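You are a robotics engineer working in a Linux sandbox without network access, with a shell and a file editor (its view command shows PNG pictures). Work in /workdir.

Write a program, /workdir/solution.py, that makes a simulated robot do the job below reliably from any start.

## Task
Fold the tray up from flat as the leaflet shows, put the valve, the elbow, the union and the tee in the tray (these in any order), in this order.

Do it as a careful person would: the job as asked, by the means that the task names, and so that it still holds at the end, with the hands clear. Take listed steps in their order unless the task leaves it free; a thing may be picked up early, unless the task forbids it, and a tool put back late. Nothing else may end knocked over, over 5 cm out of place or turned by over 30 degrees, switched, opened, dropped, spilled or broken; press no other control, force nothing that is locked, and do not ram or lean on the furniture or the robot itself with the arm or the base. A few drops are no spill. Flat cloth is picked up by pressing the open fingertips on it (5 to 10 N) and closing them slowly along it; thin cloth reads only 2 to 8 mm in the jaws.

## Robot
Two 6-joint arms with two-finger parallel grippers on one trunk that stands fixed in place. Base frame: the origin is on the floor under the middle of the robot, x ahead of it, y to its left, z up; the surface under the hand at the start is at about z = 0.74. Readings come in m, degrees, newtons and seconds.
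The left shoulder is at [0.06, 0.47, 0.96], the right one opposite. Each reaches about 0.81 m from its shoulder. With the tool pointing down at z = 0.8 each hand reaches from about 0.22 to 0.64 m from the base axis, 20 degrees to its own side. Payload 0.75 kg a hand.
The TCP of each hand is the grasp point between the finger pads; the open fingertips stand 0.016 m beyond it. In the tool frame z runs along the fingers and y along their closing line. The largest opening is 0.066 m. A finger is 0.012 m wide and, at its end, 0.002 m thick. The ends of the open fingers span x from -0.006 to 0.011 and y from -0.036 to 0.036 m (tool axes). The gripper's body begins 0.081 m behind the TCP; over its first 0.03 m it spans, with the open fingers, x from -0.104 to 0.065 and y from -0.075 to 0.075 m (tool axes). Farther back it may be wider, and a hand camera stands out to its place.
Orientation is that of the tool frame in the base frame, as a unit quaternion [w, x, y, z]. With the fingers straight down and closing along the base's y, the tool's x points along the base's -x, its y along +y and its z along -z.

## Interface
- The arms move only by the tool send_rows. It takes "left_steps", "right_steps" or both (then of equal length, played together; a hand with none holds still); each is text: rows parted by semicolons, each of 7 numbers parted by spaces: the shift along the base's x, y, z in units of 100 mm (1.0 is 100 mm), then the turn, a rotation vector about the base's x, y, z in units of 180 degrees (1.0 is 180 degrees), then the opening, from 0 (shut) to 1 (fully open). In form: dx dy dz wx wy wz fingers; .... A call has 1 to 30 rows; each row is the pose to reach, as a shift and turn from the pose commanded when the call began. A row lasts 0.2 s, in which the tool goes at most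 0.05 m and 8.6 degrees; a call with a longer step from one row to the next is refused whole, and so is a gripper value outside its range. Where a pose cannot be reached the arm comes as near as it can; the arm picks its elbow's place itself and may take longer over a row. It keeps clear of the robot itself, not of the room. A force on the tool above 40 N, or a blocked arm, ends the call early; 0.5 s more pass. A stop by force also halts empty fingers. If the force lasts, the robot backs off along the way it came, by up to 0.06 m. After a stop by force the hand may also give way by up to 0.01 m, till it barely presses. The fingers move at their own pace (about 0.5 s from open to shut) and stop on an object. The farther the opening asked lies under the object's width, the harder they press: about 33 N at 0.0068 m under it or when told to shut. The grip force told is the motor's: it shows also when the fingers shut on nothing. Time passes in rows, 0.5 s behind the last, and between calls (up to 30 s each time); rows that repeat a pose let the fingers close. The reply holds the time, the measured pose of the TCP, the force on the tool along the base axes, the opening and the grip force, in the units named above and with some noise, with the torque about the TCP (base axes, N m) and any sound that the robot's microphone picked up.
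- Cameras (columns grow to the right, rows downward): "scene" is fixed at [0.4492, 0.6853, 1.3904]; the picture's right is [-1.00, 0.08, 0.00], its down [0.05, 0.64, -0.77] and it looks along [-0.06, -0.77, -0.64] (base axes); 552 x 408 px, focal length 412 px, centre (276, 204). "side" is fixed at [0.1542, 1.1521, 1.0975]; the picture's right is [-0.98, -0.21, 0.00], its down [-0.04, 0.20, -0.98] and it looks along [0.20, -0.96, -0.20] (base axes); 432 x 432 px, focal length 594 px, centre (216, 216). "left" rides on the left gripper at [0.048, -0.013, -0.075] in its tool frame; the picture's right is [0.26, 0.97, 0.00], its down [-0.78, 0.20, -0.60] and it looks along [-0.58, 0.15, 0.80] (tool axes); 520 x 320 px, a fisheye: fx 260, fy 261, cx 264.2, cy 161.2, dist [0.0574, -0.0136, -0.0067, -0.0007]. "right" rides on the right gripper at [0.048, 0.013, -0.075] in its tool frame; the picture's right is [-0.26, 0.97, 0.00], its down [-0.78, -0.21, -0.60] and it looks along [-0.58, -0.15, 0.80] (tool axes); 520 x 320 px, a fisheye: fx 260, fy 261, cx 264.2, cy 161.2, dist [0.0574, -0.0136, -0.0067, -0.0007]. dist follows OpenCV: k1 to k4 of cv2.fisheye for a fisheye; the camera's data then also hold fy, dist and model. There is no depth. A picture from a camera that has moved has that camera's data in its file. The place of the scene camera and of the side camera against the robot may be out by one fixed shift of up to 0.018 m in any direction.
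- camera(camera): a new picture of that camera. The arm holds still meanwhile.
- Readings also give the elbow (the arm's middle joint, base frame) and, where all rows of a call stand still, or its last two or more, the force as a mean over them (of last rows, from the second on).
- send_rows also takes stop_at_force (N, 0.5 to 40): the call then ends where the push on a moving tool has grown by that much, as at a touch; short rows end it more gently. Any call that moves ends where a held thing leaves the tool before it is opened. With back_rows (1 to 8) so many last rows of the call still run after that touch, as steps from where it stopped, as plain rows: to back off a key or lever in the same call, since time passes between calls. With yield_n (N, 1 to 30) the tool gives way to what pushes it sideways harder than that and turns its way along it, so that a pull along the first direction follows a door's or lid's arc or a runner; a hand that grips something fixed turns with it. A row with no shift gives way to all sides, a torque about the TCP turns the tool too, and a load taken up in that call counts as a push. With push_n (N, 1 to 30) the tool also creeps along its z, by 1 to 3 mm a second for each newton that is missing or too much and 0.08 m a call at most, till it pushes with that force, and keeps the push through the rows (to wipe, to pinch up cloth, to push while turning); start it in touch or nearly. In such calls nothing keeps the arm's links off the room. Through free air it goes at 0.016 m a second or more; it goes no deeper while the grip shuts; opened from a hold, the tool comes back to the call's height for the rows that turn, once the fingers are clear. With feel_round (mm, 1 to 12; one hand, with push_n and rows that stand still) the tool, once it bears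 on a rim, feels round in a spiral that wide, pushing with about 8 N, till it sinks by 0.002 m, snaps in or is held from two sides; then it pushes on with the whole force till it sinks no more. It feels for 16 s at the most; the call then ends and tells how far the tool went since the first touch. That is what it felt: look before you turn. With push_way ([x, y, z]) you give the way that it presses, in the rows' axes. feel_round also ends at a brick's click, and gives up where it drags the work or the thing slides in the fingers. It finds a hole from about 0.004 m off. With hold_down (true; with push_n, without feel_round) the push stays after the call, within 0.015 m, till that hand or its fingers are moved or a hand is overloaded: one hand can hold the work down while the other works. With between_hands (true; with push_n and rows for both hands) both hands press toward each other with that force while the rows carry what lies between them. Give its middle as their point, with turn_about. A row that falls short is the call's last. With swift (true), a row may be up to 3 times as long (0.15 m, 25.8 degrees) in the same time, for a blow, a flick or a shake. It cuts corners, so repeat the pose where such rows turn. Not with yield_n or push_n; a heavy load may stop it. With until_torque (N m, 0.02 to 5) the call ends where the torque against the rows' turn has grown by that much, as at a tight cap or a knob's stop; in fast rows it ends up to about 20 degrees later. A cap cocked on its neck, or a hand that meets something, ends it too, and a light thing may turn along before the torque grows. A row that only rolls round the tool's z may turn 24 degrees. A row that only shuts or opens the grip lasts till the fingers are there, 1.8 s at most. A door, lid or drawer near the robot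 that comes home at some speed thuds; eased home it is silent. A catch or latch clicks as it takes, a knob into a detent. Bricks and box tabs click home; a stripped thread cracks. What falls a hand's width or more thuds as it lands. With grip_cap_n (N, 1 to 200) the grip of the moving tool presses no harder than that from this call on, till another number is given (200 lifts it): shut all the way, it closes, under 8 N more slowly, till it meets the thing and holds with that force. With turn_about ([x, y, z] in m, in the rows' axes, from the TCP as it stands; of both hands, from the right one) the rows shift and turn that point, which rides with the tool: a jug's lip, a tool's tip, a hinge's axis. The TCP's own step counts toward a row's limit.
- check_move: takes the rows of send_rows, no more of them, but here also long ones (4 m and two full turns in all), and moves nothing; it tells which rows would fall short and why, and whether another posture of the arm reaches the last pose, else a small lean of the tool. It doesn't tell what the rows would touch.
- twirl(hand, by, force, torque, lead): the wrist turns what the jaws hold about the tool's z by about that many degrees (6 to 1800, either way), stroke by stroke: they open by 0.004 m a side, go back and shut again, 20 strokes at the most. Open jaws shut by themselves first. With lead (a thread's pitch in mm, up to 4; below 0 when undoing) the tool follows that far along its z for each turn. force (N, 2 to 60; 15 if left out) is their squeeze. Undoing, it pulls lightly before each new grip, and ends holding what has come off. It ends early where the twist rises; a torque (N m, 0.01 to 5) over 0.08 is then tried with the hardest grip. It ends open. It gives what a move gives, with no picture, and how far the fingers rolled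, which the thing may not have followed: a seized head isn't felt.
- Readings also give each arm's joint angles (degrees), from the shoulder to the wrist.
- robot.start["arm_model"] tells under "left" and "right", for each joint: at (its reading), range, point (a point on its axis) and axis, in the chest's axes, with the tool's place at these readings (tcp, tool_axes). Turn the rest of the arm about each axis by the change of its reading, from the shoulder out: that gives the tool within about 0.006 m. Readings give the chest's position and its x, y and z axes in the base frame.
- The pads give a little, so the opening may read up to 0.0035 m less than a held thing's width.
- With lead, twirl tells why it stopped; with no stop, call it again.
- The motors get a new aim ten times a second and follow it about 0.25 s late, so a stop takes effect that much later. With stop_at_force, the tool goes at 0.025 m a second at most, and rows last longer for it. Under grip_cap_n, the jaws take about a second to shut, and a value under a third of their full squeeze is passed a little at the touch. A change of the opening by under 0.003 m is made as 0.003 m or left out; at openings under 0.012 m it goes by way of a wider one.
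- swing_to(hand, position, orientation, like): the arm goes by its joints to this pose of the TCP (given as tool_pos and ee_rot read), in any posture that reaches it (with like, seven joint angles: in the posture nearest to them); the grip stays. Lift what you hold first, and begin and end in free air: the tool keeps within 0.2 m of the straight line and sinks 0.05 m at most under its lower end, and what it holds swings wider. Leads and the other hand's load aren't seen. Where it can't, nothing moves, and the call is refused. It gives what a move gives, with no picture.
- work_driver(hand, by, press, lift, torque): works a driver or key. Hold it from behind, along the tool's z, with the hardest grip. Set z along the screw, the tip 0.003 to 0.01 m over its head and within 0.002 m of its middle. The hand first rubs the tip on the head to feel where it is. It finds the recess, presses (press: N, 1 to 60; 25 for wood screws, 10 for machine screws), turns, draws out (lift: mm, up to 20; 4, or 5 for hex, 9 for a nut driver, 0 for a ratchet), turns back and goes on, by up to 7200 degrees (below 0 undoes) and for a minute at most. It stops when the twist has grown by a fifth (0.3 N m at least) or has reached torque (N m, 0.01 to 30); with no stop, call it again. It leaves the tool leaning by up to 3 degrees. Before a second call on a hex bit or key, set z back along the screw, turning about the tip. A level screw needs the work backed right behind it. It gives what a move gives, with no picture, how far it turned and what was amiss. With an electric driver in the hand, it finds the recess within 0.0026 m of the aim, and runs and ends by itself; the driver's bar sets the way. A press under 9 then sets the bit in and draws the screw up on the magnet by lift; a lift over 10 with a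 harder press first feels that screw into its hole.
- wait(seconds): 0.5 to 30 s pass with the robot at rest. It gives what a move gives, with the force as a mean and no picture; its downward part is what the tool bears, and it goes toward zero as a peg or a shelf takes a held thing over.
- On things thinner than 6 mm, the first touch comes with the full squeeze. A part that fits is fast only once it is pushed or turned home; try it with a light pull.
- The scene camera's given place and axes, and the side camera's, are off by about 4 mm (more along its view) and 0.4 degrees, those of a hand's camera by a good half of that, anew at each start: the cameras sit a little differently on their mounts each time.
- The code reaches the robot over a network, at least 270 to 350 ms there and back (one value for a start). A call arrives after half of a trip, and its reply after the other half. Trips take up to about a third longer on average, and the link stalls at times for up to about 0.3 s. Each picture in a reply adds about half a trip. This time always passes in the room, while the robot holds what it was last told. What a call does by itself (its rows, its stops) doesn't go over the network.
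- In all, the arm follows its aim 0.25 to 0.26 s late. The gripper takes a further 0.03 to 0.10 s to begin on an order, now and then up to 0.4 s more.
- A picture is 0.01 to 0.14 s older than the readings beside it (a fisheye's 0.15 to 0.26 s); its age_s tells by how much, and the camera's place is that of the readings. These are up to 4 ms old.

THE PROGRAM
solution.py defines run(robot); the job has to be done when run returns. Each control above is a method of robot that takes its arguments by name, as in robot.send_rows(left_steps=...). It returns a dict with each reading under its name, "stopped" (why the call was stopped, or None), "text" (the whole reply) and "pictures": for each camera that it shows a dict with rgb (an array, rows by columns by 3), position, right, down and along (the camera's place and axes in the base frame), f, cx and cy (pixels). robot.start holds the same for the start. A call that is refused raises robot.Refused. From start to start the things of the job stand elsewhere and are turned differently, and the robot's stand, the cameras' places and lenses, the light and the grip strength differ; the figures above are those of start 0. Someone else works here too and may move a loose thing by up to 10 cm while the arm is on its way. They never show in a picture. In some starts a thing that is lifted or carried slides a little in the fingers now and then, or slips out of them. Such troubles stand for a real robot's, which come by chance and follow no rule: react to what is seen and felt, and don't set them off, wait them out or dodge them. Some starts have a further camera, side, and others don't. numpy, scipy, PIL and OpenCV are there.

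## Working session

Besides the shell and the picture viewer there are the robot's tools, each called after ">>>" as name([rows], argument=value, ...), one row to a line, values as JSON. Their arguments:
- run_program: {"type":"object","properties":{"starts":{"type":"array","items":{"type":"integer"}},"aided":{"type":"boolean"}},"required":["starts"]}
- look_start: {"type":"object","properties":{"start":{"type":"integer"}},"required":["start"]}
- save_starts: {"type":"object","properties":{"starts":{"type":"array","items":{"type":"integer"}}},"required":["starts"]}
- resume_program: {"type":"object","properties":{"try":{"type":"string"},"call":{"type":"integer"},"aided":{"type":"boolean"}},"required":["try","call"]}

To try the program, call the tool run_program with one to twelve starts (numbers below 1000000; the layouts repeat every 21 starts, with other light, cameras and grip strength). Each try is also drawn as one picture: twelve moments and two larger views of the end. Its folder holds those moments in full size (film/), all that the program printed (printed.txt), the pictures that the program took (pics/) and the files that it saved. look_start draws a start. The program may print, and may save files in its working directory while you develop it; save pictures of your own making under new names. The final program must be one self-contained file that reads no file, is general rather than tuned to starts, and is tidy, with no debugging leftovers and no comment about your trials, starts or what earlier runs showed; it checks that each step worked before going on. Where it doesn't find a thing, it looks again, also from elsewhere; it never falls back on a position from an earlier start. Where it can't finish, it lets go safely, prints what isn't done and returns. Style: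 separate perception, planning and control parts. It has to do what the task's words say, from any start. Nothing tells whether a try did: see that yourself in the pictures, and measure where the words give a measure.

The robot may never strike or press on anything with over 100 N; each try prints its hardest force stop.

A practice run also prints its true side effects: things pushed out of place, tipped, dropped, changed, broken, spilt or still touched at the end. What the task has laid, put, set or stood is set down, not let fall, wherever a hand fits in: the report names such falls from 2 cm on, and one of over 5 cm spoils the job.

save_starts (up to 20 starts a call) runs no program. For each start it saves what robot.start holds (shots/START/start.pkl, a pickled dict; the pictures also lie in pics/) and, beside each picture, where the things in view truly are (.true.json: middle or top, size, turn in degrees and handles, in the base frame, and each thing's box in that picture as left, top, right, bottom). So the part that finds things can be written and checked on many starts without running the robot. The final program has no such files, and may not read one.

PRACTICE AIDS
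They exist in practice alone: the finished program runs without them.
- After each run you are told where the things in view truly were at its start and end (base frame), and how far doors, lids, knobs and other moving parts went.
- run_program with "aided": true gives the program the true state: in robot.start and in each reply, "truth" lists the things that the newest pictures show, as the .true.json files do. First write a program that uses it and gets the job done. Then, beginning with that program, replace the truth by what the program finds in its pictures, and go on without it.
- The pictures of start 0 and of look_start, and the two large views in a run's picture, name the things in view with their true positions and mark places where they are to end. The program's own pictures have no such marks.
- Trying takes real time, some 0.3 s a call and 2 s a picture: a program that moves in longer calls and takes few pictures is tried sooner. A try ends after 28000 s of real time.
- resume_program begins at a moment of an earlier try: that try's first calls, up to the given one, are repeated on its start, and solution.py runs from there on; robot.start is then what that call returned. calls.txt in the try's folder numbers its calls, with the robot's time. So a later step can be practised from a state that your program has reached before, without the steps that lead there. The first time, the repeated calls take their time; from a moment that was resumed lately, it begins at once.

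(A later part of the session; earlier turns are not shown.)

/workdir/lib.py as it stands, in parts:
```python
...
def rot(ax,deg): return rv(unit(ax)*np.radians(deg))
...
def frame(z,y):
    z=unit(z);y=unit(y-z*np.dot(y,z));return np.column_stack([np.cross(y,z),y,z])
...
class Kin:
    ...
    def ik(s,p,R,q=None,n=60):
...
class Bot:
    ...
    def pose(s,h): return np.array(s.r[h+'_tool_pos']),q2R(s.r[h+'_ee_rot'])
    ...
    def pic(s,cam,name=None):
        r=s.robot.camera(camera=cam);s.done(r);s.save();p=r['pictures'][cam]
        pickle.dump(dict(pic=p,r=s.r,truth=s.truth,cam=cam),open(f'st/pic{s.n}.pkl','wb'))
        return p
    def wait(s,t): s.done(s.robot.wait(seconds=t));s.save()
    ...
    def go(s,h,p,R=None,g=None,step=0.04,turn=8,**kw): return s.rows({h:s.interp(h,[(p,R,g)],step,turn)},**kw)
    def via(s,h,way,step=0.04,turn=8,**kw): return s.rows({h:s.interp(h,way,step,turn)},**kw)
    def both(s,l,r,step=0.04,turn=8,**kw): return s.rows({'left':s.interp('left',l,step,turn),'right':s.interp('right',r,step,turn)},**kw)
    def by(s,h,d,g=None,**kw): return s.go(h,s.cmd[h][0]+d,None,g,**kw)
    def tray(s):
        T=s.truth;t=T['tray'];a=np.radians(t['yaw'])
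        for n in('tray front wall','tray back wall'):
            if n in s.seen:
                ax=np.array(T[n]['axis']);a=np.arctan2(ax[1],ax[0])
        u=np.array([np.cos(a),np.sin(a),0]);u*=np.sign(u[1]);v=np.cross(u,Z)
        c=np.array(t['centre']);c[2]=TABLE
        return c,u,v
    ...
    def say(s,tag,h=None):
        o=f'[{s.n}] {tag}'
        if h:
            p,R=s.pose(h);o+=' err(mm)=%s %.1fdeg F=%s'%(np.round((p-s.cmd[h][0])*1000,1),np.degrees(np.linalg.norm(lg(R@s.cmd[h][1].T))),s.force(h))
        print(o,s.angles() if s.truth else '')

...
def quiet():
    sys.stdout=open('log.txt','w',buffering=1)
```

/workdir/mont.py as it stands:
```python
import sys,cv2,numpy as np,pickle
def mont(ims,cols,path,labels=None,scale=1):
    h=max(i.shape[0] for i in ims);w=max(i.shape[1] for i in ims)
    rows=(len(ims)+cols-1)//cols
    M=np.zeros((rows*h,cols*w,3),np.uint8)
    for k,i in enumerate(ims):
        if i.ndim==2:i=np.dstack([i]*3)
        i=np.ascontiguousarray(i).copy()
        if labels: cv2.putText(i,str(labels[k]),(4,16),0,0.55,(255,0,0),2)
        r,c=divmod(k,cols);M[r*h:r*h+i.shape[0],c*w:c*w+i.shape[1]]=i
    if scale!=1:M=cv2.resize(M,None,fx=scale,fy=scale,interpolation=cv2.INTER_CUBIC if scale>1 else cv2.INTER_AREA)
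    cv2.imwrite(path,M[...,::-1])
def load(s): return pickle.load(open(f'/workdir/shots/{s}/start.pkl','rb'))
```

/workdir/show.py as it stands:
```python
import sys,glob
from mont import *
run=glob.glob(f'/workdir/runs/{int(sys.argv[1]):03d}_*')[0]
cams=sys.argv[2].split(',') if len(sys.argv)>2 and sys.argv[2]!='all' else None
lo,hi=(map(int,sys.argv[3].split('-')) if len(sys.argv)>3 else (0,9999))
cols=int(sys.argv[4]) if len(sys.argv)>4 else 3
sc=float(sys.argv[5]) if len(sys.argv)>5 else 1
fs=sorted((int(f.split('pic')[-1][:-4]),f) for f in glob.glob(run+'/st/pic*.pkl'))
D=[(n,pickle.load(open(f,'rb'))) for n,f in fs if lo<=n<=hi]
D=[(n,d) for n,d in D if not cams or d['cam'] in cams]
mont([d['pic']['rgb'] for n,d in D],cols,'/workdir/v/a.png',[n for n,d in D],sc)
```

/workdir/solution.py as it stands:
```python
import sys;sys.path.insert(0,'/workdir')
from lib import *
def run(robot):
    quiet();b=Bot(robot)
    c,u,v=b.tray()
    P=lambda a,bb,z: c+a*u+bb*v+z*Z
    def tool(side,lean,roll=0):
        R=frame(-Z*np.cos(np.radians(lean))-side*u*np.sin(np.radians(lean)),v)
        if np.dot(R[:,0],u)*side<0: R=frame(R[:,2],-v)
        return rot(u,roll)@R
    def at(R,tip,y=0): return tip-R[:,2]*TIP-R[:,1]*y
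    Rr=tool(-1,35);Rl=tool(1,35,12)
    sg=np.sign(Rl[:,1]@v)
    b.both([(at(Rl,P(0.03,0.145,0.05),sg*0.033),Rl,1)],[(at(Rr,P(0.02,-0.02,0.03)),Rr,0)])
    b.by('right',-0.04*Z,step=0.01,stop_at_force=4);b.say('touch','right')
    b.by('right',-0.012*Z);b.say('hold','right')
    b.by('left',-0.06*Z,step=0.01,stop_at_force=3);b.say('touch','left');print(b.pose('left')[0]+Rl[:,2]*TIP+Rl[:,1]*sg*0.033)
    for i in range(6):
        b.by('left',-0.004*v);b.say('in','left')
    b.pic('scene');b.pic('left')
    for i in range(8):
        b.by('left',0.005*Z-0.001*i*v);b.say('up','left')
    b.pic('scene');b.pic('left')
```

>>> run_program(starts=[0], aided=true)

```text
start 0: the program ran to its end; ended at 26 s after 22 calls; force stops 0; side effects: none; picture: runs/007_start0/film.png
truly, at the start (base frame, m): tray middle [0.347, -0.01, 0.741], turned 78.0 degrees; valve middle [0.398, 0.339, 0.763], turned 95.0 degrees; tray inside top [0.344, -0.009, 0.743], turned 78.0 degrees; elbow middle [0.296, -0.331, 0.752], turned -92.0 degrees; union middle [0.54, 0.269, 0.761], turned 174.0 degrees; tee middle [0.375, -0.342, 0.752], turned 66.0 degrees; tray right outer wall middle [0.375, 0.125, 0.741], turned to 0.0 degrees (shut 90.0, open 0.0); tray right wall top middle [0.382, 0.156, 0.741], turned to 0.0 degrees (shut 90.0, open 0.0); tray right back ear middle [0.278, 0.144, 0.741], turned to 0.0 degrees (shut 90.0, open 0.0); tray right inner wall middle [0.388, 0.188, 0.741], turned to 0.0 degrees (shut 90.0, open 0.0); tray back wall middle [0.249, 0.01, 0.741], turned to -0.0 degrees (shut 90.0, open 0.0); tray right front ear middle [0.472, 0.104, 0.741], turned to 0.0 degrees (shut 90.0, open 0.0); tray front wall middle [0.446, -0.03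, 0.741], turned to 0.0 degrees (shut 90.0, open 0.0); tray left outer wall middle [0.32, -0.145, 0.741], turned to 0.0 degrees (shut 90.0, open 0.0); tray left wall top middle [0.313, -0.176, 0.741], turned to 0.0 degrees (shut 90.0, open 0.0); tray left inner wall middle [0.307, -0.208, 0.741], turned to 0.0 degrees (shut 90.0, open 0.0)
truly, at the end (base frame, m): tray middle [0.349, -0.007, 0.741], turned 78.0 degrees; valve middle [0.398, 0.339, 0.763], turned 95.0 degrees; tray inside top [0.345, -0.006, 0.743], turned 78.0 degrees; elbow middle [0.296, -0.331, 0.752], turned -92.0 degrees; union middle [0.54, 0.269, 0.761], turned 174.0 degrees; tee middle [0.375, -0.342, 0.752], turned 66.0 degrees; tray back wall middle [0.251, 0.014, 0.742], turned to 0.0 degrees (shut 90.0, open 0.0); tray front wall middle [0.448, -0.027, 0.742], turned to 0.0 degrees (shut 90.0, open 0.0); tray right front ear middle [0.474, 0.108, 0.742], turned to 0.0 degrees (shut 90.0, open 0.0); tray right outer wall middle [0.377, 0.128, 0.742], turned to 0.0 degrees (shut 90.0, open 0.0); tray left outer wall middle [0.322, -0.141, 0.742], turned to 0.0 degrees (shut 90.0, open 0.0); tray right back ear middle [0.28, 0.148, 0.742], turned to 0.0 degrees (shut 90.0, open 0.0); tray left back ear middle [0.224, -0.121, 0.742], turned to 0.0 degrees (shut 90.0, open 0.0); tray right wall top middle [0.383, 0.16, 0.742], turned to -0.0 degrees (shut 90.0, open 0.0); tray left wall top middle [0.315, -0.173, 0.742], turned to -0.0 degrees (shut 90.0, open 0.0); tray right inner wall middle [0.39, 0.191, 0.742], turned to -0.0 degrees (shut 90.0, open 0.0)
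truly, parts that move: tray right outer wall turns from 90 (shut) to 0 (open) degrees: 0 at the start, 0 to 0 on the way, 0 at the end; tray right wall top turns from 90 (shut) to 0 (open) degrees: 0 at the start, 0 to 0 on the way, -0 at the end; tray right back ear turns from 90 (shut) to 0 (open) degrees: 0 at the start, 0 to 0 on the way, 0 at the end; tray right inner wall turns from 90 (shut) to 0 (open) degrees: 0 at the start, 0 to 0 on the way, -0 at the end; tray back wall turns from 90 (shut) to 0 (open) degrees: -0 at the start, -0 to -0 on the way, 0 at the end; tray right front ear turns from 90 (shut) to 0 (open) degrees: 0 at the start, 0 to 0 on the way, 0 at the end; tray front wall turns from 90 (shut) to 0 (open) degrees: 0 at the start, 0 to 0 on the way, 0 at the end; tray left outer wall turns from 90 (shut) to 0 (open) degrees: 0 at the start, 0 to 0 on the way, 0 at the end
```

```bash
cd /workdir; r=$(ls runs | tail -1); cat runs/$r/log.txt; python3 show.py ${r:0:3} all 0-99 2
```

```text
[2] touch err(mm)=[-5.1 -4.8  0. ] 1.6deg F=[-0.1  0.3  0.5]  | [0.348, -0.009, 0.741] y78.0 t0
[3] hold err(mm)=[-4.6 -2.9 11.5] 1.6deg F=[-3.2 -4.3 10.1]  | [0.349, -0.007, 0.741] y78.0 t0
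[4] touch err(mm)=[-4.8  1.6  0. ] 2.2deg F=[ 4.1 -2.6 -2.1]  | [0.349, -0.007, 0.741] y78.0 t0
[ 0.4902 -0.008   0.7534]
[5] in err(mm)=[-5.6  4.7 -3.7] 2.9deg F=[ 5.5 -4.6 -1.4]  | [0.349, -0.007, 0.741] y78.0 t0
[6] in err(mm)=[-4.1  5.2 -3.5] 3.0deg F=[ 5.8 -3.4 -2.2]  | [0.349, -0.007, 0.741] y78.0 t0
[7] in err(mm)=[-4.6  4.7 -2.9] 3.1deg F=[ 5.2 -3.5 -0.5]  | [0.349, -0.007, 0.741] y78.0 t0
[8] in err(mm)=[-4.8  5.2 -2.8] 3.1deg F=[ 5.  -3.9 -1.4]  | [0.349, -0.007, 0.741] y78.0 t0
[9] in err(mm)=[-4.2  5.1 -1.7] 2.9deg F=[ 4.9 -3.1 -2.2]  | [0.349, -0.007, 0.741] y78.0 t0
[10] in err(mm)=[-4.3  4.  -1.7] 3.0deg F=[ 4.2 -4.7 -2.1]  | [0.349, -0.007, 0.741] y78.0 t0
[13] up err(mm)=[-4.4  3.7 -1.9] 2.7deg F=[ 4.7 -3.3 -2.3]  | [0.349, -0.007, 0.741] y78.0 t0
[14] up err(mm)=[-3.7  3.2 -2. ] 2.5deg F=[ 3.3 -3.6 -1.9]  | [0.349, -0.007, 0.741] y78.0 t0
[15] up err(mm)=[-4.6  3.5 -1.3] 2.7deg F=[ 4.  -2.9 -1.4]  | [0.349, -0.007, 0.741] y78.0 t0
[16] up err(mm)=[-4.2  4.4 -1.2] 2.7deg F=[ 4.4 -3.3 -1.8]  | [0.349, -0.007, 0.741] y78.0 t0
[17] up err(mm)=[-2.7  4.1 -1.3] 2.6deg F=[ 4.4 -3.6 -1.5]  | [0.349, -0.007, 0.741] y78.0 t0
[18] up err(mm)=[-3.   4.  -0.7] 2.8deg F=[ 3.9 -3.  -0.8]  | [0.349, -0.007, 0.741] y78.0 t0
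[19] up err(mm)=[-2.7  3.8 -0.5] 2.9deg F=[ 3.9 -3.2 -2.3]  | [0.349, -0.007, 0.741] y78.0 t0
[20] up err(mm)=[-2.4  3.6  0.6] 2.8deg F=[ 3.7 -3.8 -2. ]  | [0.349, -0.007, 0.741] y78.0 t0
```

View /workdir/v/a.png

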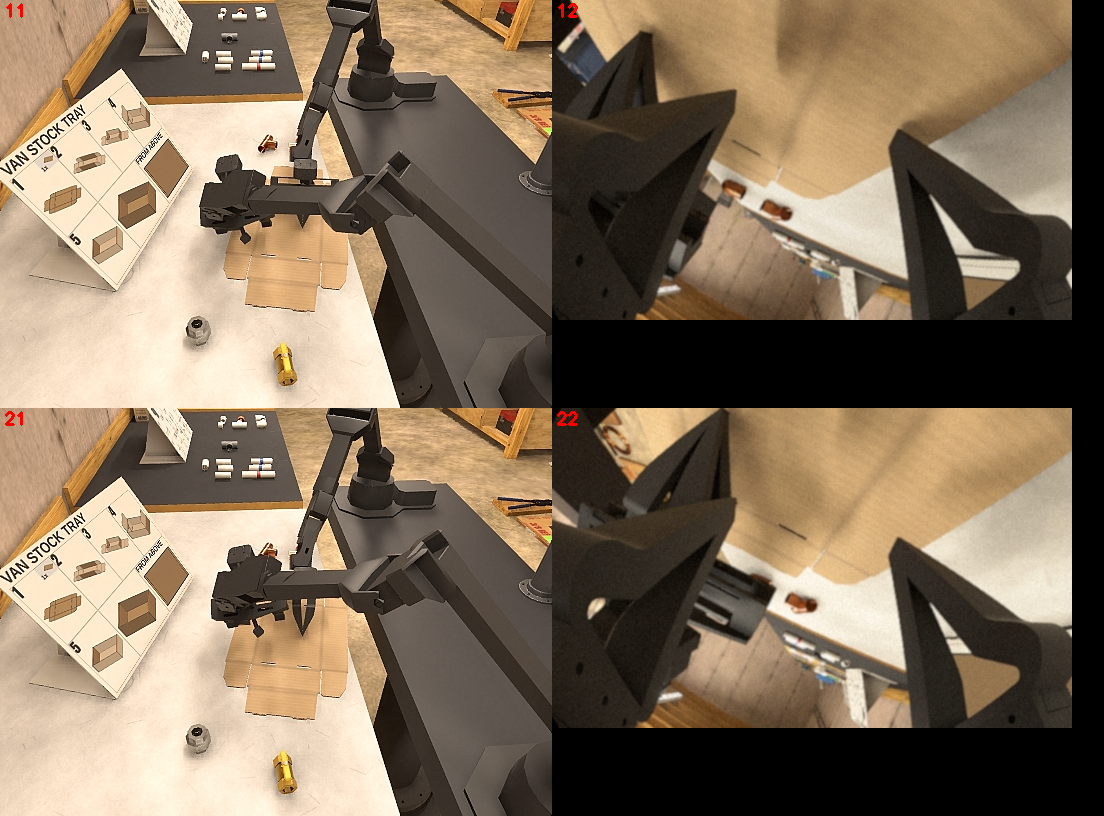

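```bash
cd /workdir
sed -i "s/b.by('left',-0.06\*Z,step=0.01,stop_at_force=3)/b.by('left',-0.052*Z,step=0.01)/; s/range(6)/range(7)/" solution.py; cat > last.sh <<'E'
cd /workdir; r=$(ls runs | tail -1); echo $r; cat runs/$r/log.txt | cut -c1-220; tail -5 runs/$r/printed.txt | cut -c1-300; [ -n "$1" ] && python3 show.py ${r:0:3} "$@"
E
chmod +x last.sh
```

```text
(no output)
```

>>> run_program(starts=[0], aided=true)

```text
start 0: the program ran to its end; ended at 26 s after 23 calls; force stops 0; side effects: van tray is still touched; picture: runs/008_start0/film.png
truly, at the start (base frame, m): tray middle [0.347, -0.01, 0.741], turned 78.0 degrees; valve middle [0.398, 0.339, 0.763], turned 95.0 degrees; tray inside top [0.344, -0.009, 0.743], turned 78.0 degrees; elbow middle [0.296, -0.331, 0.752], turned -92.0 degrees; union middle [0.54, 0.269, 0.761], turned 174.0 degrees; tee middle [0.375, -0.342, 0.752], turned 66.0 degrees; tray right outer wall middle [0.375, 0.125, 0.741], turned to 0.0 degrees (shut 90.0, open 0.0); tray right wall top middle [0.382, 0.156, 0.741], turned to 0.0 degrees (shut 90.0, open 0.0); tray right back ear middle [0.278, 0.144, 0.741], turned to 0.0 degrees (shut 90.0, open 0.0); tray right inner wall middle [0.388, 0.188, 0.741], turned to 0.0 degrees (shut 90.0, open 0.0); tray back wall middle [0.249, 0.01, 0.741], turned to -0.0 degrees (shut 90.0, open 0.0); tray right front ear middle [0.472, 0.104, 0.741], turned to 0.0 degrees (shut 90.0, open 0.0); tray front wall middle [0.446, -0.03, 0.741], turned to 0.0 degrees (shut 90.0, open 0.0); tray left outer wall middle [0.32, -0.145, 0.741], turned to 0.0 degrees (shut 90.0, open 0.0); tray left wall top middle [0.313, -0.176, 0.741], turned to 0.0 degrees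 (shut 90.0, open 0.0); tray left inner wall middle [0.307, -0.208, 0.741], turned to 0.0 degrees (shut 90.0, open 0.0)
truly, at the end (base frame, m): tray middle [0.335, 0.002, 0.741], turned 84.0 degrees; valve middle [0.398, 0.339, 0.763], turned 95.0 degrees; tray inside top [0.331, 0.002, 0.743], turned 84.0 degrees; elbow middle [0.296, -0.331, 0.752], turned -92.0 degrees; union middle [0.54, 0.269, 0.761], turned 174.0 degrees; tee middle [0.375, -0.342, 0.752], turned 66.0 degrees; tray front wall middle [0.435, -0.009, 0.742], turned to 0.0 degrees (shut 90.0, open 0.0); tray back wall middle [0.235, 0.013, 0.742], turned to 0.0 degrees (shut 90.0, open 0.0); tray right front ear middle [0.449, 0.127, 0.742], turned to 0.0 degrees (shut 90.0, open 0.0); tray right outer wall middle [0.35, 0.138, 0.742], turned to 0.0 degrees (shut 90.0, open 0.0); tray left outer wall middle [0.319, -0.135, 0.742], turned to 0.0 degrees (shut 90.0, open 0.0); tray right back ear middle [0.251, 0.149, 0.742], turned to 0.0 degrees (shut 90.0, open 0.0); tray left back ear middle [0.221, -0.123, 0.742], turned to 0.0 degrees (shut 90.0, open 0.0); tray right wall top middle [0.354, 0.171, 0.742], turned to 0.0 degrees (shut 90.0, open 0.0); tray left front ear middle [0.418, -0.145, 0.742], turned to 0.0 degrees (shut 90.0, open 0.0); tray left wall top middle [0.316, -0.167, 0.742], turned to -0.0 degrees (shut 90.0, open 0.0)
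truly, parts that move: tray right outer wall turns from 90 (shut) to 0 (open) degrees: 0 at the start, 0 to 0 on the way, 0 at the end; tray right wall top turns from 90 (shut) to 0 (open) degrees: 0 at the start, 0 to 0 on the way, 0 at the end; tray right back ear turns from 90 (shut) to 0 (open) degrees: 0 at the start, 0 to 0 on the way, 0 at the end; tray right inner wall turns from 90 (shut) to 0 (open) degrees: 0 at the start, 0 to 0 on the way, 0 at the end; tray back wall turns from 90 (shut) to 0 (open) degrees: -0 at the start, -0 to -0 on the way, 0 at the end; tray right front ear turns from 90 (shut) to 0 (open) degrees: 0 at the start, 0 to 0 on the way, 0 at the end; tray front wall turns from 90 (shut) to 0 (open) degrees: 0 at the start, 0 to 5.1 on the way, 0 at the end; tray left outer wall turns from 90 (shut) to 0 (open) degrees: 0 at the start, 0 to 0.1 on the way, 0 at the end
```

```bash
cd /workdir; ./last.sh all 0-99 2
```

```text
008_start0
[2] touch err(mm)=[-4.6 -3.9  0. ] 1.5deg F=[0.3 0.3 2.3]  | [0.349, -0.007, 0.741] y78.0 t0
[3] hold err(mm)=[-3.7 -1.8 11.7] 1.5deg F=[-3.3 -3.9 10.1]  | [0.35, -0.006, 0.741] y78.0 t0
[4] touch err(mm)=[-3.8  1.9  7.7] 2.1deg F=[-4.6  5.9  5.9]  | [0.35, -0.006, 0.741] y78.0 t0
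[ 0.4912 -0.0077  0.7457]
[5] in err(mm)=[0.2 1.  7.4] 1.9deg F=[ 3.  -0.3  7.9]  | [0.35, -0.006, 0.741] y78.0 t0
[6] in err(mm)=[3.6 0.3 7.3] 1.8deg F=[ 5.  -3.8  5.8]  | [0.35, -0.006, 0.741] y78.0 t0
[7] in err(mm)=[6.1 0.5 7.3] 1.8deg F=[ 7.  -5.   4.3]  | [0.35, -0.006, 0.741] y78.0 t0
[8] in err(mm)=[7.6 1.9 7.1] 1.7deg F=[ 8.  -5.1  4.8]  | [0.35, -0.006, 0.741] y78.0 t0
[9] in err(mm)=[8.7 2.8 7.3] 1.8deg F=[ 8.6 -6.   4. ]  | [0.35, -0.005, 0.741] y78.0 t0
[10] in err(mm)=[11.5  3.5  7.3] 1.9deg F=[ 9.9 -6.1  3. ]  | [0.349, -0.005, 0.741] y79.0 t0
[11] in err(mm)=[13.5  4.6  7.1] 2.0deg F=[ 9.  -5.1  3. ]  | [0.347, -0.004, 0.741] y79.0 t0
[14] up err(mm)=[12.5  6.1  2.2] 1.9deg F=[ 9.5 -3.8  1.7]  | [0.346, -0.003, 0.741] y80.0 t0
[15] up err(mm)=[11.8  7.8 -2.6] 1.8deg F=[ 8.3 -4.3  0.1]  | [0.345, -0.002, 0.741] y80.0 t0
[16] up err(mm)=[10.9 10.5 -7.3] 2.0deg F=[ 8.4 -3.2 -1.6]  | [0.342, -0.001, 0.741] y81.0 t0
[17] up err(mm)=[ 10.9  12.8 -10. ] 2.3deg F=[ 9.9 -3.3 -3.2] f=2 | [0.339, 0.0, 0.741] y82.0 t0
[18] up err(mm)=[ 12.2  14.8 -11.7] 2.7deg F=[ 9.7 -3.9 -2.5] f=5 | [0.337, 0.001, 0.742] y83.0 t0
[19] up err(mm)=[  8.9  12.9 -11.8] 2.9deg F=[ 5.  -2.7 -1.7]  | [0.335, 0.002, 0.741] y84.0 t0
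[20] up err(mm)=[ -4.1   3.7 -10.7] 3.0deg F=[ 4.7 -3.5 -2.1]  | [0.335, 0.002, 0.741] y84.0 t0
[21] up err(mm)=[ -3.2   3.8 -10.2] 2.9deg F=[ 3.5 -3.4 -2.4]  | [0.335, 0.002, 0.741] y84.0 t0
```

```bash
cd /workdir; cat >> lib.py <<'E'
def cs(d): return np.cos(np.radians(d))
def sn(d): return np.sin(np.radians(d))
class TF:
    "tray frame"
    def __init__(s,c,u,v): s.c,s.u,s.v=c,u,v
    def P(s,a,b,z): return s.c+a*s.u+b*s.v+z*Z
    def D(s,a,b,z): return a*s.u+b*s.v+z*Z
    def loc(s,p): d=p-s.c;return np.array([d@s.u,d@s.v,d[2]])
    def tool(s,side,lean,roll=0):
        "closing line along v, hand leaning to its own end; roll>0 lowers the +v finger"
        R=frame(-Z*cs(lean)-side*s.u*sn(lean),s.v)
        if np.dot(R[:,0],s.u)*side<0: R=frame(R[:,2],-s.v)
        return rot(s.u,roll)@R
def at(R,tip,y=0,x=0): return tip-R[:,2]*TIP-R[:,1]*y-R[:,0]*x
def tip(b,h,y=0,x=0): p,R=b.pose(h);return p+R@[x,y,TIP]
E
cat > solution.py <<'E'
import sys;sys.path.insert(0,'/workdir')
from lib import *
def run(robot):
    quiet();b=Bot(robot)
    for lean,roll,pre in [(35,12,0.004),(35,12,0.008),(25,25,0.005),(25,25,0.009)]:
        T=TF(*b.tray());P=T.P;u,v=T.u,T.v
        Rr=T.tool(-1,35);Rl=T.tool(1,lean,roll)
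        sg=np.sign(Rl[:,1]@v)
        print('---',lean,roll,pre,b.kin['left'].ik(at(Rl,P(0.05,0.145,0.0),sg*0.033),Rl)[1])
        b.both([(at(Rl,P(0.05,0.148,0.04),sg*0.033),Rl,1)],[(at(Rr,P(0.045,-0.03,0.03)),Rr,0)])
        b.go('right',at(Rr,P(0.045,-0.03,-0.010)),step=0.015)
        b.go('left',at(Rl,P(0.05,0.148,0.0),sg*0.033),step=0.015)
        z0=T.loc(tip(b,'left',sg*0.033))[2]-0.002
        b.go('left',at(Rl,P(0.05,0.130-pre,z0),sg*0.033),step=0.008);b.say('in','left');print(T.loc(tip(b,'left',sg*0.033)))
        L=0.0585-pre
        for a0,a1 in((0,30),(30,60)):
            b.via('left',[(at(Rl,P(0.05,0.0715+L*cs(a),z0+L*sn(a)),sg*0.033),Rl) for a in range(a0+6,a1+1,6)]);b.say('arc','left')
        if b.truth['tray front wall']['now']>20: break
        b.by('left',0.03*Z);b.by('right',0.04*Z)
    b.pic('left');b.pic('scene')
    b.go('left',at(Rl,P(0.05,0.148,0.06),sg*0.033));b.say('off')
    b.wait(3);b.say('wait')
E
```

```text
(no output)
```

>>> run_program(starts=[0], aided=true)

```text
start 0: the program ran to its end; ended at 55 s after 36 calls; force stops 0; side effects: none; picture: runs/009_start0/film.png
truly, at the start (base frame, m): tray middle [0.347, -0.01, 0.741], turned 78.0 degrees; valve middle [0.398, 0.339, 0.763], turned 95.0 degrees; tray inside top [0.344, -0.009, 0.743], turned 78.0 degrees; elbow middle [0.296, -0.331, 0.752], turned -92.0 degrees; union middle [0.54, 0.269, 0.761], turned 174.0 degrees; tee middle [0.375, -0.342, 0.752], turned 66.0 degrees; tray right outer wall middle [0.375, 0.125, 0.741], turned to 0.0 degrees (shut 90.0, open 0.0); tray right wall top middle [0.382, 0.156, 0.741], turned to 0.0 degrees (shut 90.0, open 0.0); tray right back ear middle [0.278, 0.144, 0.741], turned to 0.0 degrees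 (shut 90.0, open 0.0); tray right inner wall middle [0.388, 0.188, 0.741], turned to 0.0 degrees (shut 90.0, open 0.0); tray back wall middle [0.249, 0.01, 0.741], turned to -0.0 degrees (shut 90.0, open 0.0); tray right front ear middle [0.472, 0.104, 0.741], turned to 0.0 degrees (shut 90.0, open 0.0); tray front wall middle [0.446, -0.03, 0.741], turned to 0.0 degrees (shut 90.0, open 0.0); tray left outer wall middle [0.32, -0.145, 0.741], turned to 0.0 degrees (shut 90.0, open 0.0); tray left wall top middle [0.313, -0.176, 0.741], turned to 0.0 degrees (shut 90.0, open 0.0); tray left inner wall middle [0.307, -0.208, 0.741], turned to 0.0 degrees (shut 90.0, open 0.0)
truly, at the end (base frame, m): tray middle [0.351, 0.033, 0.741], turned 84.0 degrees; valve middle [0.398, 0.339, 0.763], turned 95.0 degrees; tray inside top [0.347, 0.034, 0.743], turned 84.0 degrees; elbow middle [0.296, -0.331, 0.752], turned -92.0 degrees; union middle [0.54, 0.269, 0.761], turned 174.0 degrees; tee middle [0.375, -0.342, 0.752], turned 66.0 degrees; tray back wall middle [0.251, 0.044, 0.742], turned to 0.0 degrees (shut 90.0, open 0.0); tray right outer wall middle [0.366, 0.17, 0.742], turned to 0.0 degrees (shut 90.0, open 0.0); tray front wall middle [0.451, 0.022, 0.742], turned to 0.1 degrees (shut 90.0, open 0.0); tray right back ear middle [0.267, 0.18, 0.742], turned to 0.0 degrees (shut 90.0, open 0.0); tray right front ear middle [0.464, 0.159, 0.742], turned to 0.0 degrees (shut 90.0, open 0.0); tray right wall top middle [0.369, 0.202, 0.742], turned to 0.0 degrees (shut 90.0, open 0.0); tray left outer wall middle [0.336, -0.104, 0.742], turned to 0.0 degrees (shut 90.0, open 0.0); tray left back ear middle [0.238, -0.093, 0.742], turned to 0.0 degrees (shut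 90.0, open 0.0); tray right inner wall middle [0.373, 0.234, 0.742], turned to 0.0 degrees (shut 90.0, open 0.0); tray left wall top middle [0.333, -0.136, 0.742], turned to 0.0 degrees (shut 90.0, open 0.0)
truly, parts that move: tray right outer wall turns from 90 (shut) to 0 (open) degrees: 0 at the start, 0 to 0 on the way, 0 at the end; tray right wall top turns from 90 (shut) to 0 (open) degrees: 0 at the start, 0 to 0 on the way, 0 at the end; tray right back ear turns from 90 (shut) to 0 (open) degrees: 0 at the start, 0 to 0 on the way, 0 at the end; tray right inner wall turns from 90 (shut) to 0 (open) degrees: 0 at the start, 0 to 0 on the way, 0 at the end; tray back wall turns from 90 (shut) to 0 (open) degrees: -0 at the start, -0 to -0 on the way, 0 at the end; tray right front ear turns from 90 (shut) to 0 (open) degrees: 0 at the start, 0 to 0 on the way, 0 at the end; tray front wall turns from 90 (shut) to 0 (open) degrees: 0 at the start, 0 to 9.4 on the way, 0.1 at the end; tray left outer wall turns from 90 (shut) to 0 (open) degrees: 0 at the start, 0 to 0.2 on the way, 0 at the end
```

```bash
cd /workdir; ./last.sh all 0-99 2
```

```text
009_start0
--- 35 12 0.004 3.3450019426818575e-06
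[4] in err(mm)=[9.3 3.6 2.3] 1.7deg F=[ 8.9 -6.2  1.5]  | [0.353, 0.001, 0.741] y78.0 t0
[0.0553 0.1342 0.0048]
[5] arc err(mm)=[  9.8  12.4 -14.7] 2.3deg F=[11.  -4.4 -5.1] f=9 | [0.348, 0.006, 0.742] y81.0 t0
[6] arc err(mm)=[ -1.9   5.8 -13.9] 3.2deg F=[ 3.7 -2.3 -1.9]  | [0.347, 0.007, 0.741] y81.0 t0
--- 35 12 0.008 8.088562077248575e-07
[12] in err(mm)=[13.   6.1  2.3] 1.8deg F=[ 9.4 -6.4  1.2]  | [0.351, 0.014, 0.741] y81.0 t0
[0.0582 0.1339 0.0051]
[13] arc err(mm)=[ 12.1  13.9 -12.9] 1.9deg F=[10.8 -2.3 -4. ] f=9 | [0.345, 0.019, 0.741] y84.0 t0
[14] arc err(mm)=[ -1.2   5.7 -11.9] 2.7deg F=[ 4.3 -1.8 -1.3]  | [0.344, 0.02, 0.741] y84.0 t0
--- 25 25 0.005 0.018113729427507615
   !! 19 left hand out of reach, approached as far as the arm can: row 2 (row 2: joint 2 at its end (1 is at the shoulder); short by 0.014 m and 0.0 degrees)
[20] in err(mm)=[-3.7  6.4 12.7] 3.1deg F=[ 5.4 -3.6 -2.1]  | [0.348, 0.026, 0.741] y84.0 t0
[0.0564 0.1193 0.0334]
[21] arc err(mm)=[-2.7  5.6 13.3] 2.7deg F=[ 5.3 -3.9 -1.6]  | [0.348, 0.027, 0.741] y84.0 t0
[22] arc err(mm)=[-1.2  5.5 15.6] 2.8deg F=[ 5.4 -3.2 -1.4]  | [0.348, 0.027, 0.741] y84.0 t0
--- 25 25 0.009 0.008539279795391628
[28] in err(mm)=[-4.4  6.3 14. ] 3.0deg F=[ 5.7 -3.6 -2.3]  | [0.352, 0.035, 0.741] y84.0 t0
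[0.0562 0.1146 0.0395]
[29] arc err(mm)=[-2.3  4.9 13.8] 2.5deg F=[ 5.1 -3.1 -1.4]  | [0.352, 0.035, 0.741] y84.0 t0
[30] arc err(mm)=[-2.3  4.9 15.6] 2.8deg F=[ 3.8 -3.1 -0.9]  | [0.352, 0.035, 0.741] y84.0 t0
[35] off  | [0.351, 0.033, 0.741] y84.0 t0
[36] wait  | [0.351, 0.033, 0.741] y84.0 t0
```

```bash
cd /workdir; cat > solution.py <<'E'
import sys;sys.path.insert(0,'/workdir')
from lib import *
def run(robot):
    quiet();b=Bot(robot)
    for lean,roll,pre,ff in [(35,12,0.002,0.012),(35,12,0.006,0.016),(35,12,-0.002,0.012),(35,12,0.006,0.008)]:
        T=TF(*b.tray());P=T.P;u,v=T.u,T.v
        Rr=T.tool(-1,30);Rl=T.tool(1,lean,roll)
        sg=np.sign(Rl[:,1]@v)
        print('---',lean,roll,pre,ff)
        b.both([(at(Rl,P(0.05,0.148,0.04),sg*0.033),Rl,1)],[(at(Rr,P(0.04,-0.03,0.03)),Rr,0)])
        b.via('right',[(at(Rr,P(0.04,-0.03,0.0)),Rr),(at(Rr,P(0.037,-0.033,-0.022)),Rr)],step=0.015);b.say('hold','right')
        T=TF(*b.tray());P=T.P
        b.go('left',at(Rl,P(0.05,0.148,0.0),sg*0.033),step=0.015)
        z0=T.loc(tip(b,'left',sg*0.033))[2]-0.002
        b.go('left',at(Rl,P(0.05,0.130-pre,z0),sg*0.033),step=0.008);b.say('in','left');print(T.loc(tip(b,'left',sg*0.033)))
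        L=0.0585-pre
        b.via('left',[(at(Rl,P(0.05,0.0715+L*cs(a),z0+ff*cs(a)+L*sn(a)),sg*0.033),Rl) for a in (15,35,55,70)]);b.say('arc','left');print(T.loc(tip(b,'left',sg*0.033)))
        if b.truth['tray front wall']['now']>12: break
        b.by('left',0.03*Z);b.by('right',0.05*Z)
    b.pic('left');b.pic('scene')
    b.go('left',at(Rl,P(0.05,0.148,0.06),sg*0.033));b.say('off')
    b.wait(3);b.say('wait')
E
```

```text
(no output)
```

>>> run_program(starts=[0], aided=true)

```text
start 0: the program ran to its end; ended at 47 s after 32 calls; force stops 0; side effects: none; picture: runs/010_start0/film.png
truly, at the start (base frame, m): tray middle [0.347, -0.01, 0.741], turned 78.0 degrees; valve middle [0.398, 0.339, 0.763], turned 95.0 degrees; tray inside top [0.344, -0.009, 0.743], turned 78.0 degrees; elbow middle [0.296, -0.331, 0.752], turned -92.0 degrees; union middle [0.54, 0.269, 0.761], turned 174.0 degrees; tee middle [0.375, -0.342, 0.752], turned 66.0 degrees; tray right outer wall middle [0.375, 0.125, 0.741], turned to 0.0 degrees (shut 90.0, open 0.0); tray right wall top middle [0.382, 0.156, 0.741], turned to 0.0 degrees (shut 90.0, open 0.0); tray right back ear middle [0.278, 0.144, 0.741], turned to 0.0 degrees (shut 90.0, open 0.0); tray right inner wall middle [0.388, 0.188, 0.741], turned to 0.0 degrees (shut 90.0, open 0.0); tray back wall middle [0.249, 0.01, 0.741], turned to -0.0 degrees (shut 90.0, open 0.0); tray right front ear middle [0.472, 0.104, 0.741], turned to 0.0 degrees (shut 90.0, open 0.0); tray front wall middle [0.446, -0.03, 0.741], turned to 0.0 degrees (shut 90.0, open 0.0); tray left outer wall middle [0.32, -0.145, 0.741], turned to 0.0 degrees (shut 90.0, open 0.0); tray left wall top middle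 [0.313, -0.176, 0.741], turned to 0.0 degrees (shut 90.0, open 0.0); tray left inner wall middle [0.307, -0.208, 0.741], turned to 0.0 degrees (shut 90.0, open 0.0)
truly, at the end (base frame, m): tray middle [0.351, 0.026, 0.741], turned 84.0 degrees; valve middle [0.398, 0.339, 0.763], turned 95.0 degrees; tray inside top [0.347, 0.027, 0.743], turned 84.0 degrees; elbow middle [0.296, -0.331, 0.752], turned -92.0 degrees; union middle [0.54, 0.269, 0.761], turned 174.0 degrees; tee middle [0.375, -0.342, 0.752], turned 66.0 degrees; tray back wall middle [0.25, 0.038, 0.742], turned to 0.0 degrees (shut 90.0, open 0.0); tray front wall middle [0.451, 0.015, 0.742], turned to 0.1 degrees (shut 90.0, open 0.0); tray right front ear middle [0.464, 0.152, 0.742], turned to 0.0 degrees (shut 90.0, open 0.0); tray right outer wall middle [0.366, 0.163, 0.742], turned to 0.0 degrees (shut 90.0, open 0.0); tray right back ear middle [0.267, 0.174, 0.742], turned to 0.0 degrees (shut 90.0, open 0.0); tray left outer wall middle [0.335, -0.11, 0.742], turned to 0.0 degrees (shut 90.0, open 0.0); tray right wall top middle [0.369, 0.195, 0.742], turned to -0.0 degrees (shut 90.0, open 0.0); tray left back ear middle [0.237, -0.099, 0.742], turned to 0.0 degrees (shut 90.0, open 0.0); tray left wall top middle [0.332, -0.142, 0.742], turned to 0.0 degrees (shut 90.0, open 0.0); tray right inner wall middle [0.373, 0.227, 0.741], turned to 0.0 degrees (shut 90.0, open 0.0)
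truly, parts that move: tray right outer wall turns from 90 (shut) to 0 (open) degrees: 0 at the start, 0 to 0 on the way, 0 at the end; tray right wall top turns from 90 (shut) to 0 (open) degrees: 0 at the start, 0 to 0 on the way, -0 at the end; tray right back ear turns from 90 (shut) to 0 (open) degrees: 0 at the start, 0 to 0 on the way, 0 at the end; tray right inner wall turns from 90 (shut) to 0 (open) degrees: 0 at the start, 0 to 0 on the way, 0 at the end; tray back wall turns from 90 (shut) to 0 (open) degrees: -0 at the start, -0 to -0 on the way, 0 at the end; tray right front ear turns from 90 (shut) to 0 (open) degrees: 0 at the start, 0 to 0 on the way, 0 at the end; tray front wall turns from 90 (shut) to 0 (open) degrees: 0 at the start, 0 to 0.1 on the way, 0.1 at the end; tray left outer wall turns from 90 (shut) to 0 (open) degrees: 0 at the start, 0 to 0.1 on the way, 0 at the end
```

```bash
cd /workdir; ./last.sh all 0-99 2
```

```text
010_start0
--- 35 12 0.002 0.012
[2] hold err(mm)=[ 8.8  4.6 29.5] 2.8deg F=[ -5.6 -11.6  24.9]  | [0.354, 0.002, 0.742] y78.0 t0
[4] in err(mm)=[5.2 1.6 2.6] 1.4deg F=[ 6.2 -4.   2.9]  | [0.354, 0.003, 0.741] y78.0 t0
[0.0525 0.1325 0.0048]
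[5] arc err(mm)=[ -1.6   4.  -13.3] 3.0deg F=[ 3.7 -2.8 -2.4]  | [0.352, 0.006, 0.741] y80.0 t0
[0.0536 0.0874 0.0448]
--- 35 12 0.006 0.016
[9] hold err(mm)=[ 7.1  5.4 29.5] 2.7deg F=[-5.9 -9.9 24.3]  | [0.354, 0.011, 0.741] y79.0 t0
[11] in err(mm)=[7.4 2.2 2.8] 1.5deg F=[ 8.7 -7.   3. ]  | [0.354, 0.012, 0.741] y80.0 t0
[0.0534 0.1308 0.0052]
[12] arc err(mm)=[ -1.4   5.2 -11.9] 2.9deg F=[ 4.7 -2.7 -2.1]  | [0.352, 0.016, 0.741] y81.0 t0
[0.0548 0.0861 0.0439]
--- 35 12 -0.002 0.012
[16] hold err(mm)=[ 4.9  6.6 29.4] 2.6deg F=[-4.5 -9.5 23.8]  | [0.354, 0.022, 0.741] y81.0 t0
[18] in err(mm)=[6.  2.6 2.5] 1.5deg F=[ 7.6 -3.3  3.8]  | [0.354, 0.022, 0.741] y81.0 t0
[0.0533 0.1373 0.0052]
[19] arc err(mm)=[ -0.5   4.  -12.3] 3.0deg F=[ 3.6 -1.5 -1.7]  | [0.354, 0.023, 0.741] y82.0 t0
[0.0538 0.09   0.0501]
--- 35 12 0.006 0.008
[23] hold err(mm)=[ 4.4  6.7 29.4] 2.8deg F=[ -4.5 -10.6  23.7]  | [0.356, 0.028, 0.741] y82.0 t0
[25] in err(mm)=[7.1 2.2 2.7] 1.5deg F=[ 7.8 -4.4  2.2]  | [0.356, 0.029, 0.741] y82.0 t0
[0.0532 0.1305 0.0051]
[26] arc err(mm)=[-0.8  3.7 -9.9] 2.8deg F=[ 3.9 -2.5 -1.1]  | [0.354, 0.033, 0.741] y83.0 t0
[0.0537 0.0872 0.0435]
[31] off  | [0.351, 0.026, 0.741] y84.0 t0
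[32] wait  | [0.351, 0.026, 0.741] y84.0 t0
```

```bash
cd /workdir; cat > solution.py <<'E'
import sys;sys.path.insert(0,'/workdir')
from lib import *
def run(robot):
    quiet();b=Bot(robot)
    for lean,roll,pre,ff in [(35,12,0.005,0.012),(35,12,0.010,0.016),(35,4,0.006,0.012),(30,18,0.006,0.012)]:
        T=TF(*b.tray());P=T.P;u,v=T.u,T.v
        Rr=T.tool(-1,30);Rl=T.tool(1,lean,roll)
        sg=np.sign(Rl[:,1]@v)
        print('---',lean,roll,pre,ff)
        b.both([(at(Rl,P(0.05,0.148,0.04),sg*0.033),Rl,1)],[(at(Rr,P(0.04,-0.03,0.03)),Rr,0)])
        b.via('right',[(at(Rr,P(0.04,-0.03,0.0)),Rr),(at(Rr,P(0.028,-0.036,-0.015)),Rr)],step=0.015);b.say('hold','right')
        T=TF(*b.tray());P=T.P
        b.go('left',at(Rl,P(0.05,0.148,0.0),sg*0.033),step=0.015)
        z0=T.loc(tip(b,'left',sg*0.033))[2]-0.002
        b.go('left',at(Rl,P(0.05,0.130-pre,z0),sg*0.033),step=0.008);b.say('in','left');print(T.loc(tip(b,'left',sg*0.033)))
        b.pic('left')
        L=0.0585-pre
        way=[(at(Rl,P(0.05,0.130-pre,z0+ff*k),sg*0.033),Rl) for k in (0.33,0.66,1)]
        b.via('left',way+[(at(Rl,P(0.05,0.0715+L*cs(a),z0+ff*cs(a)+L*sn(a)),sg*0.033),Rl) for a in (6,14,24,36,48,60)]);b.say('arc','left');print(T.loc(tip(b,'left',sg*0.033)))
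        if b.truth['tray front wall']['now']>12: break
        b.by('left',0.03*Z);b.by('right',0.05*Z)
    b.pic('left');b.pic('scene')
    b.go('left',at(Rl,P(0.05,0.148,0.06),sg*0.033));b.say('off')
    b.wait(3);b.say('wait')
E
```

```text
(no output)
```

>>> run_program(starts=[0], aided=true)

```text
start 0: the program ran to its end; ended at 53 s after 36 calls; force stops 0; side effects: none; picture: runs/011_start0/film.png
truly, at the start (base frame, m): tray middle [0.347, -0.01, 0.741], turned 78.0 degrees; valve middle [0.398, 0.339, 0.763], turned 95.0 degrees; tray inside top [0.344, -0.009, 0.743], turned 78.0 degrees; elbow middle [0.296, -0.331, 0.752], turned -92.0 degrees; union middle [0.54, 0.269, 0.761], turned 174.0 degrees; tee middle [0.375, -0.342, 0.752], turned 66.0 degrees; tray right outer wall middle [0.375, 0.125, 0.741], turned to 0.0 degrees (shut 90.0, open 0.0); tray right wall top middle [0.382, 0.156, 0.741], turned to 0.0 degrees (shut 90.0, open 0.0); tray right back ear middle [0.278, 0.144, 0.741], turned to 0.0 degrees (shut 90.0, open 0.0); tray right inner wall middle [0.388, 0.188, 0.741], turned to 0.0 degrees (shut 90.0, open 0.0); tray back wall middle [0.249, 0.01, 0.741], turned to -0.0 degrees (shut 90.0, open 0.0); tray right front ear middle [0.472, 0.104, 0.741], turned to 0.0 degrees (shut 90.0, open 0.0); tray front wall middle [0.446, -0.03, 0.741], turned to 0.0 degrees (shut 90.0, open 0.0); tray left outer wall middle [0.32, -0.145, 0.741], turned to 0.0 degrees (shut 90.0, open 0.0); tray left wall top middle [0.313, -0.176, 0.741], turned to 0.0 degrees (shut 90.0, open 0.0); tray left inner wall middle [0.307, -0.208, 0.741], turned to 0.0 degrees (shut 90.0, open 0.0)
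truly, at the end (base frame, m): tray middle [0.334, -0.002, 0.741], turned 86.0 degrees; valve middle [0.398, 0.339, 0.763], turned 95.0 degrees; tray inside top [0.33, -0.002, 0.743], turned 86.0 degrees; elbow middle [0.296, -0.331, 0.752], turned -92.0 degrees; union middle [0.54, 0.269, 0.761], turned 174.0 degrees; tee middle [0.375, -0.342, 0.752], turned 66.0 degrees; tray back wall middle [0.233, 0.005, 0.742], turned to 0.0 degrees (shut 90.0, open 0.0); tray front wall middle [0.434, -0.009, 0.742], turned to 0.0 degrees (shut 90.0, open 0.0); tray right front ear middle [0.442, 0.128, 0.742], turned to 0.0 degrees (shut 90.0, open 0.0); tray right outer wall middle [0.343, 0.135, 0.742], turned to 0.0 degrees (shut 90.0, open 0.0); tray right back ear middle [0.244, 0.142, 0.742], turned to 0.0 degrees (shut 90.0, open 0.0); tray right wall top middle [0.346, 0.167, 0.742], turned to 0.0 degrees (shut 90.0, open 0.0); tray left outer wall middle [0.324, -0.139, 0.742], turned to 0.0 degrees (shut 90.0, open 0.0); tray left back ear middle [0.225, -0.132, 0.742], turned to 0.0 degrees (shut 90.0, open 0.0); tray right inner wall middle [0.348, 0.199, 0.742], turned to 0.0 degrees (shut 90.0, open 0.0); tray left wall top middle [0.322, -0.172, 0.742], turned to 0.0 degrees (shut 90.0, open 0.0)
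truly, parts that move: tray right outer wall turns from 90 (shut) to 0 (open) degrees: 0 at the start, 0 to 0 on the way, 0 at the end; tray right wall top turns from 90 (shut) to 0 (open) degrees: 0 at the start, 0 to 0 on the way, 0 at the end; tray right back ear turns from 90 (shut) to 0 (open) degrees: 0 at the start, 0 to 0 on the way, 0 at the end; tray right inner wall turns from 90 (shut) to 0 (open) degrees: 0 at the start, 0 to 0 on the way, 0 at the end; tray back wall turns from 90 (shut) to 0 (open) degrees: -0 at the start, -0 to -0 on the way, 0 at the end; tray right front ear turns from 90 (shut) to 0 (open) degrees: 0 at the start, 0 to 0 on the way, 0 at the end; tray front wall turns from 90 (shut) to 0 (open) degrees: 0 at the start, 0 to 0 on the way, 0 at the end; tray left outer wall turns from 90 (shut) to 0 (open) degrees: 0 at the start, 0 to 0.1 on the way, 0 at the end
```

```bash
cd /workdir; ./last.sh all 0-99 2
```

```text
011_start0
--- 35 12 0.005 0.012
[2] hold err(mm)=[ 9.7  6.  22.6] 2.9deg F=[-0.4 -2.2 15.9]  | [0.35, -0.004, 0.741] y78.0 t0
[4] in err(mm)=[7.9 2.6 2.5] 1.4deg F=[ 7.8 -5.6  4.2]  | [0.35, -0.004, 0.741] y78.0 t0
[0.054  0.1321 0.0048]
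[6] arc err(mm)=[ -2.    4.4 -12.7] 3.0deg F=[ 3.4 -1.9 -0.8]  | [0.347, -0.002, 0.741] y80.0 t0
[0.0539 0.0943 0.0405]
--- 35 12 0.01 0.016
[10] hold err(mm)=[ 5.8  8.  22.5] 2.6deg F=[-2.2 -1.9 16.4]  | [0.346, -0.002, 0.741] y80.0 t0
[12] in err(mm)=[9.9 3.4 2.6] 1.7deg F=[ 9.3 -6.1  2.9]  | [0.345, -0.001, 0.741] y81.0 t0
[0.0551 0.1291 0.0052]
[14] arc err(mm)=[ -1.6   4.5 -13. ] 3.0deg F=[ 3.2 -2.8 -2.6]  | [0.342, 0.001, 0.741] y83.0 t0
[0.0542 0.0923 0.0382]
--- 35 4 0.006 0.012
[18] hold err(mm)=[ 4.2  8.2 22.4] 2.6deg F=[-0.7 -2.  16. ]  | [0.341, 0.001, 0.741] y83.0 t0
[20] in err(mm)=[9.6 4.4 2.4] 1.5deg F=[ 6.2 -3.9  2.6]  | [0.341, 0.001, 0.741] y83.0 t0
[0.0556 0.1327 0.0051]
[22] arc err(mm)=[ -2.    4.6 -11.6] 2.9deg F=[ 2.4 -2.3 -2.3]  | [0.339, 0.003, 0.741] y84.0 t0
[0.054  0.0943 0.0414]
--- 30 18 0.006 0.012
[26] hold err(mm)=[ 4.7  9.2 22.5] 2.4deg F=[-0.8 -1.2 16.2]  | [0.339, 0.003, 0.741] y84.0 t0
[28] in err(mm)=[8.8 4.1 2.6] 1.6deg F=[ 8.6 -5.4  2.9]  | [0.339, 0.003, 0.741] y84.0 t0
[0.055  0.1321 0.0044]
[30] arc err(mm)=[ -1.7   5.2 -12.2] 2.8deg F=[ 4.3 -3.  -0.6]  | [0.337, 0.004, 0.741] y86.0 t0
[0.0552 0.0944 0.04  ]
[35] off  | [0.334, -0.002, 0.741] y86.0 t0
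[36] wait  | [0.334, -0.002, 0.741] y86.0 t0
```

```bash
cd /workdir; python3 -c "
from mont import *
L=[('011',5),('011',13),('011',21),('011',29),('008',13),('006',14)]
mont([pickle.load(open(f'runs/{r}_start0/st/pic{n}.pkl','rb'))['pic']['rgb'][70:190,280:420] for r,n in L],3,'v/a.png',[n for r,n in L],3)
"
```

```text
(no output)
```

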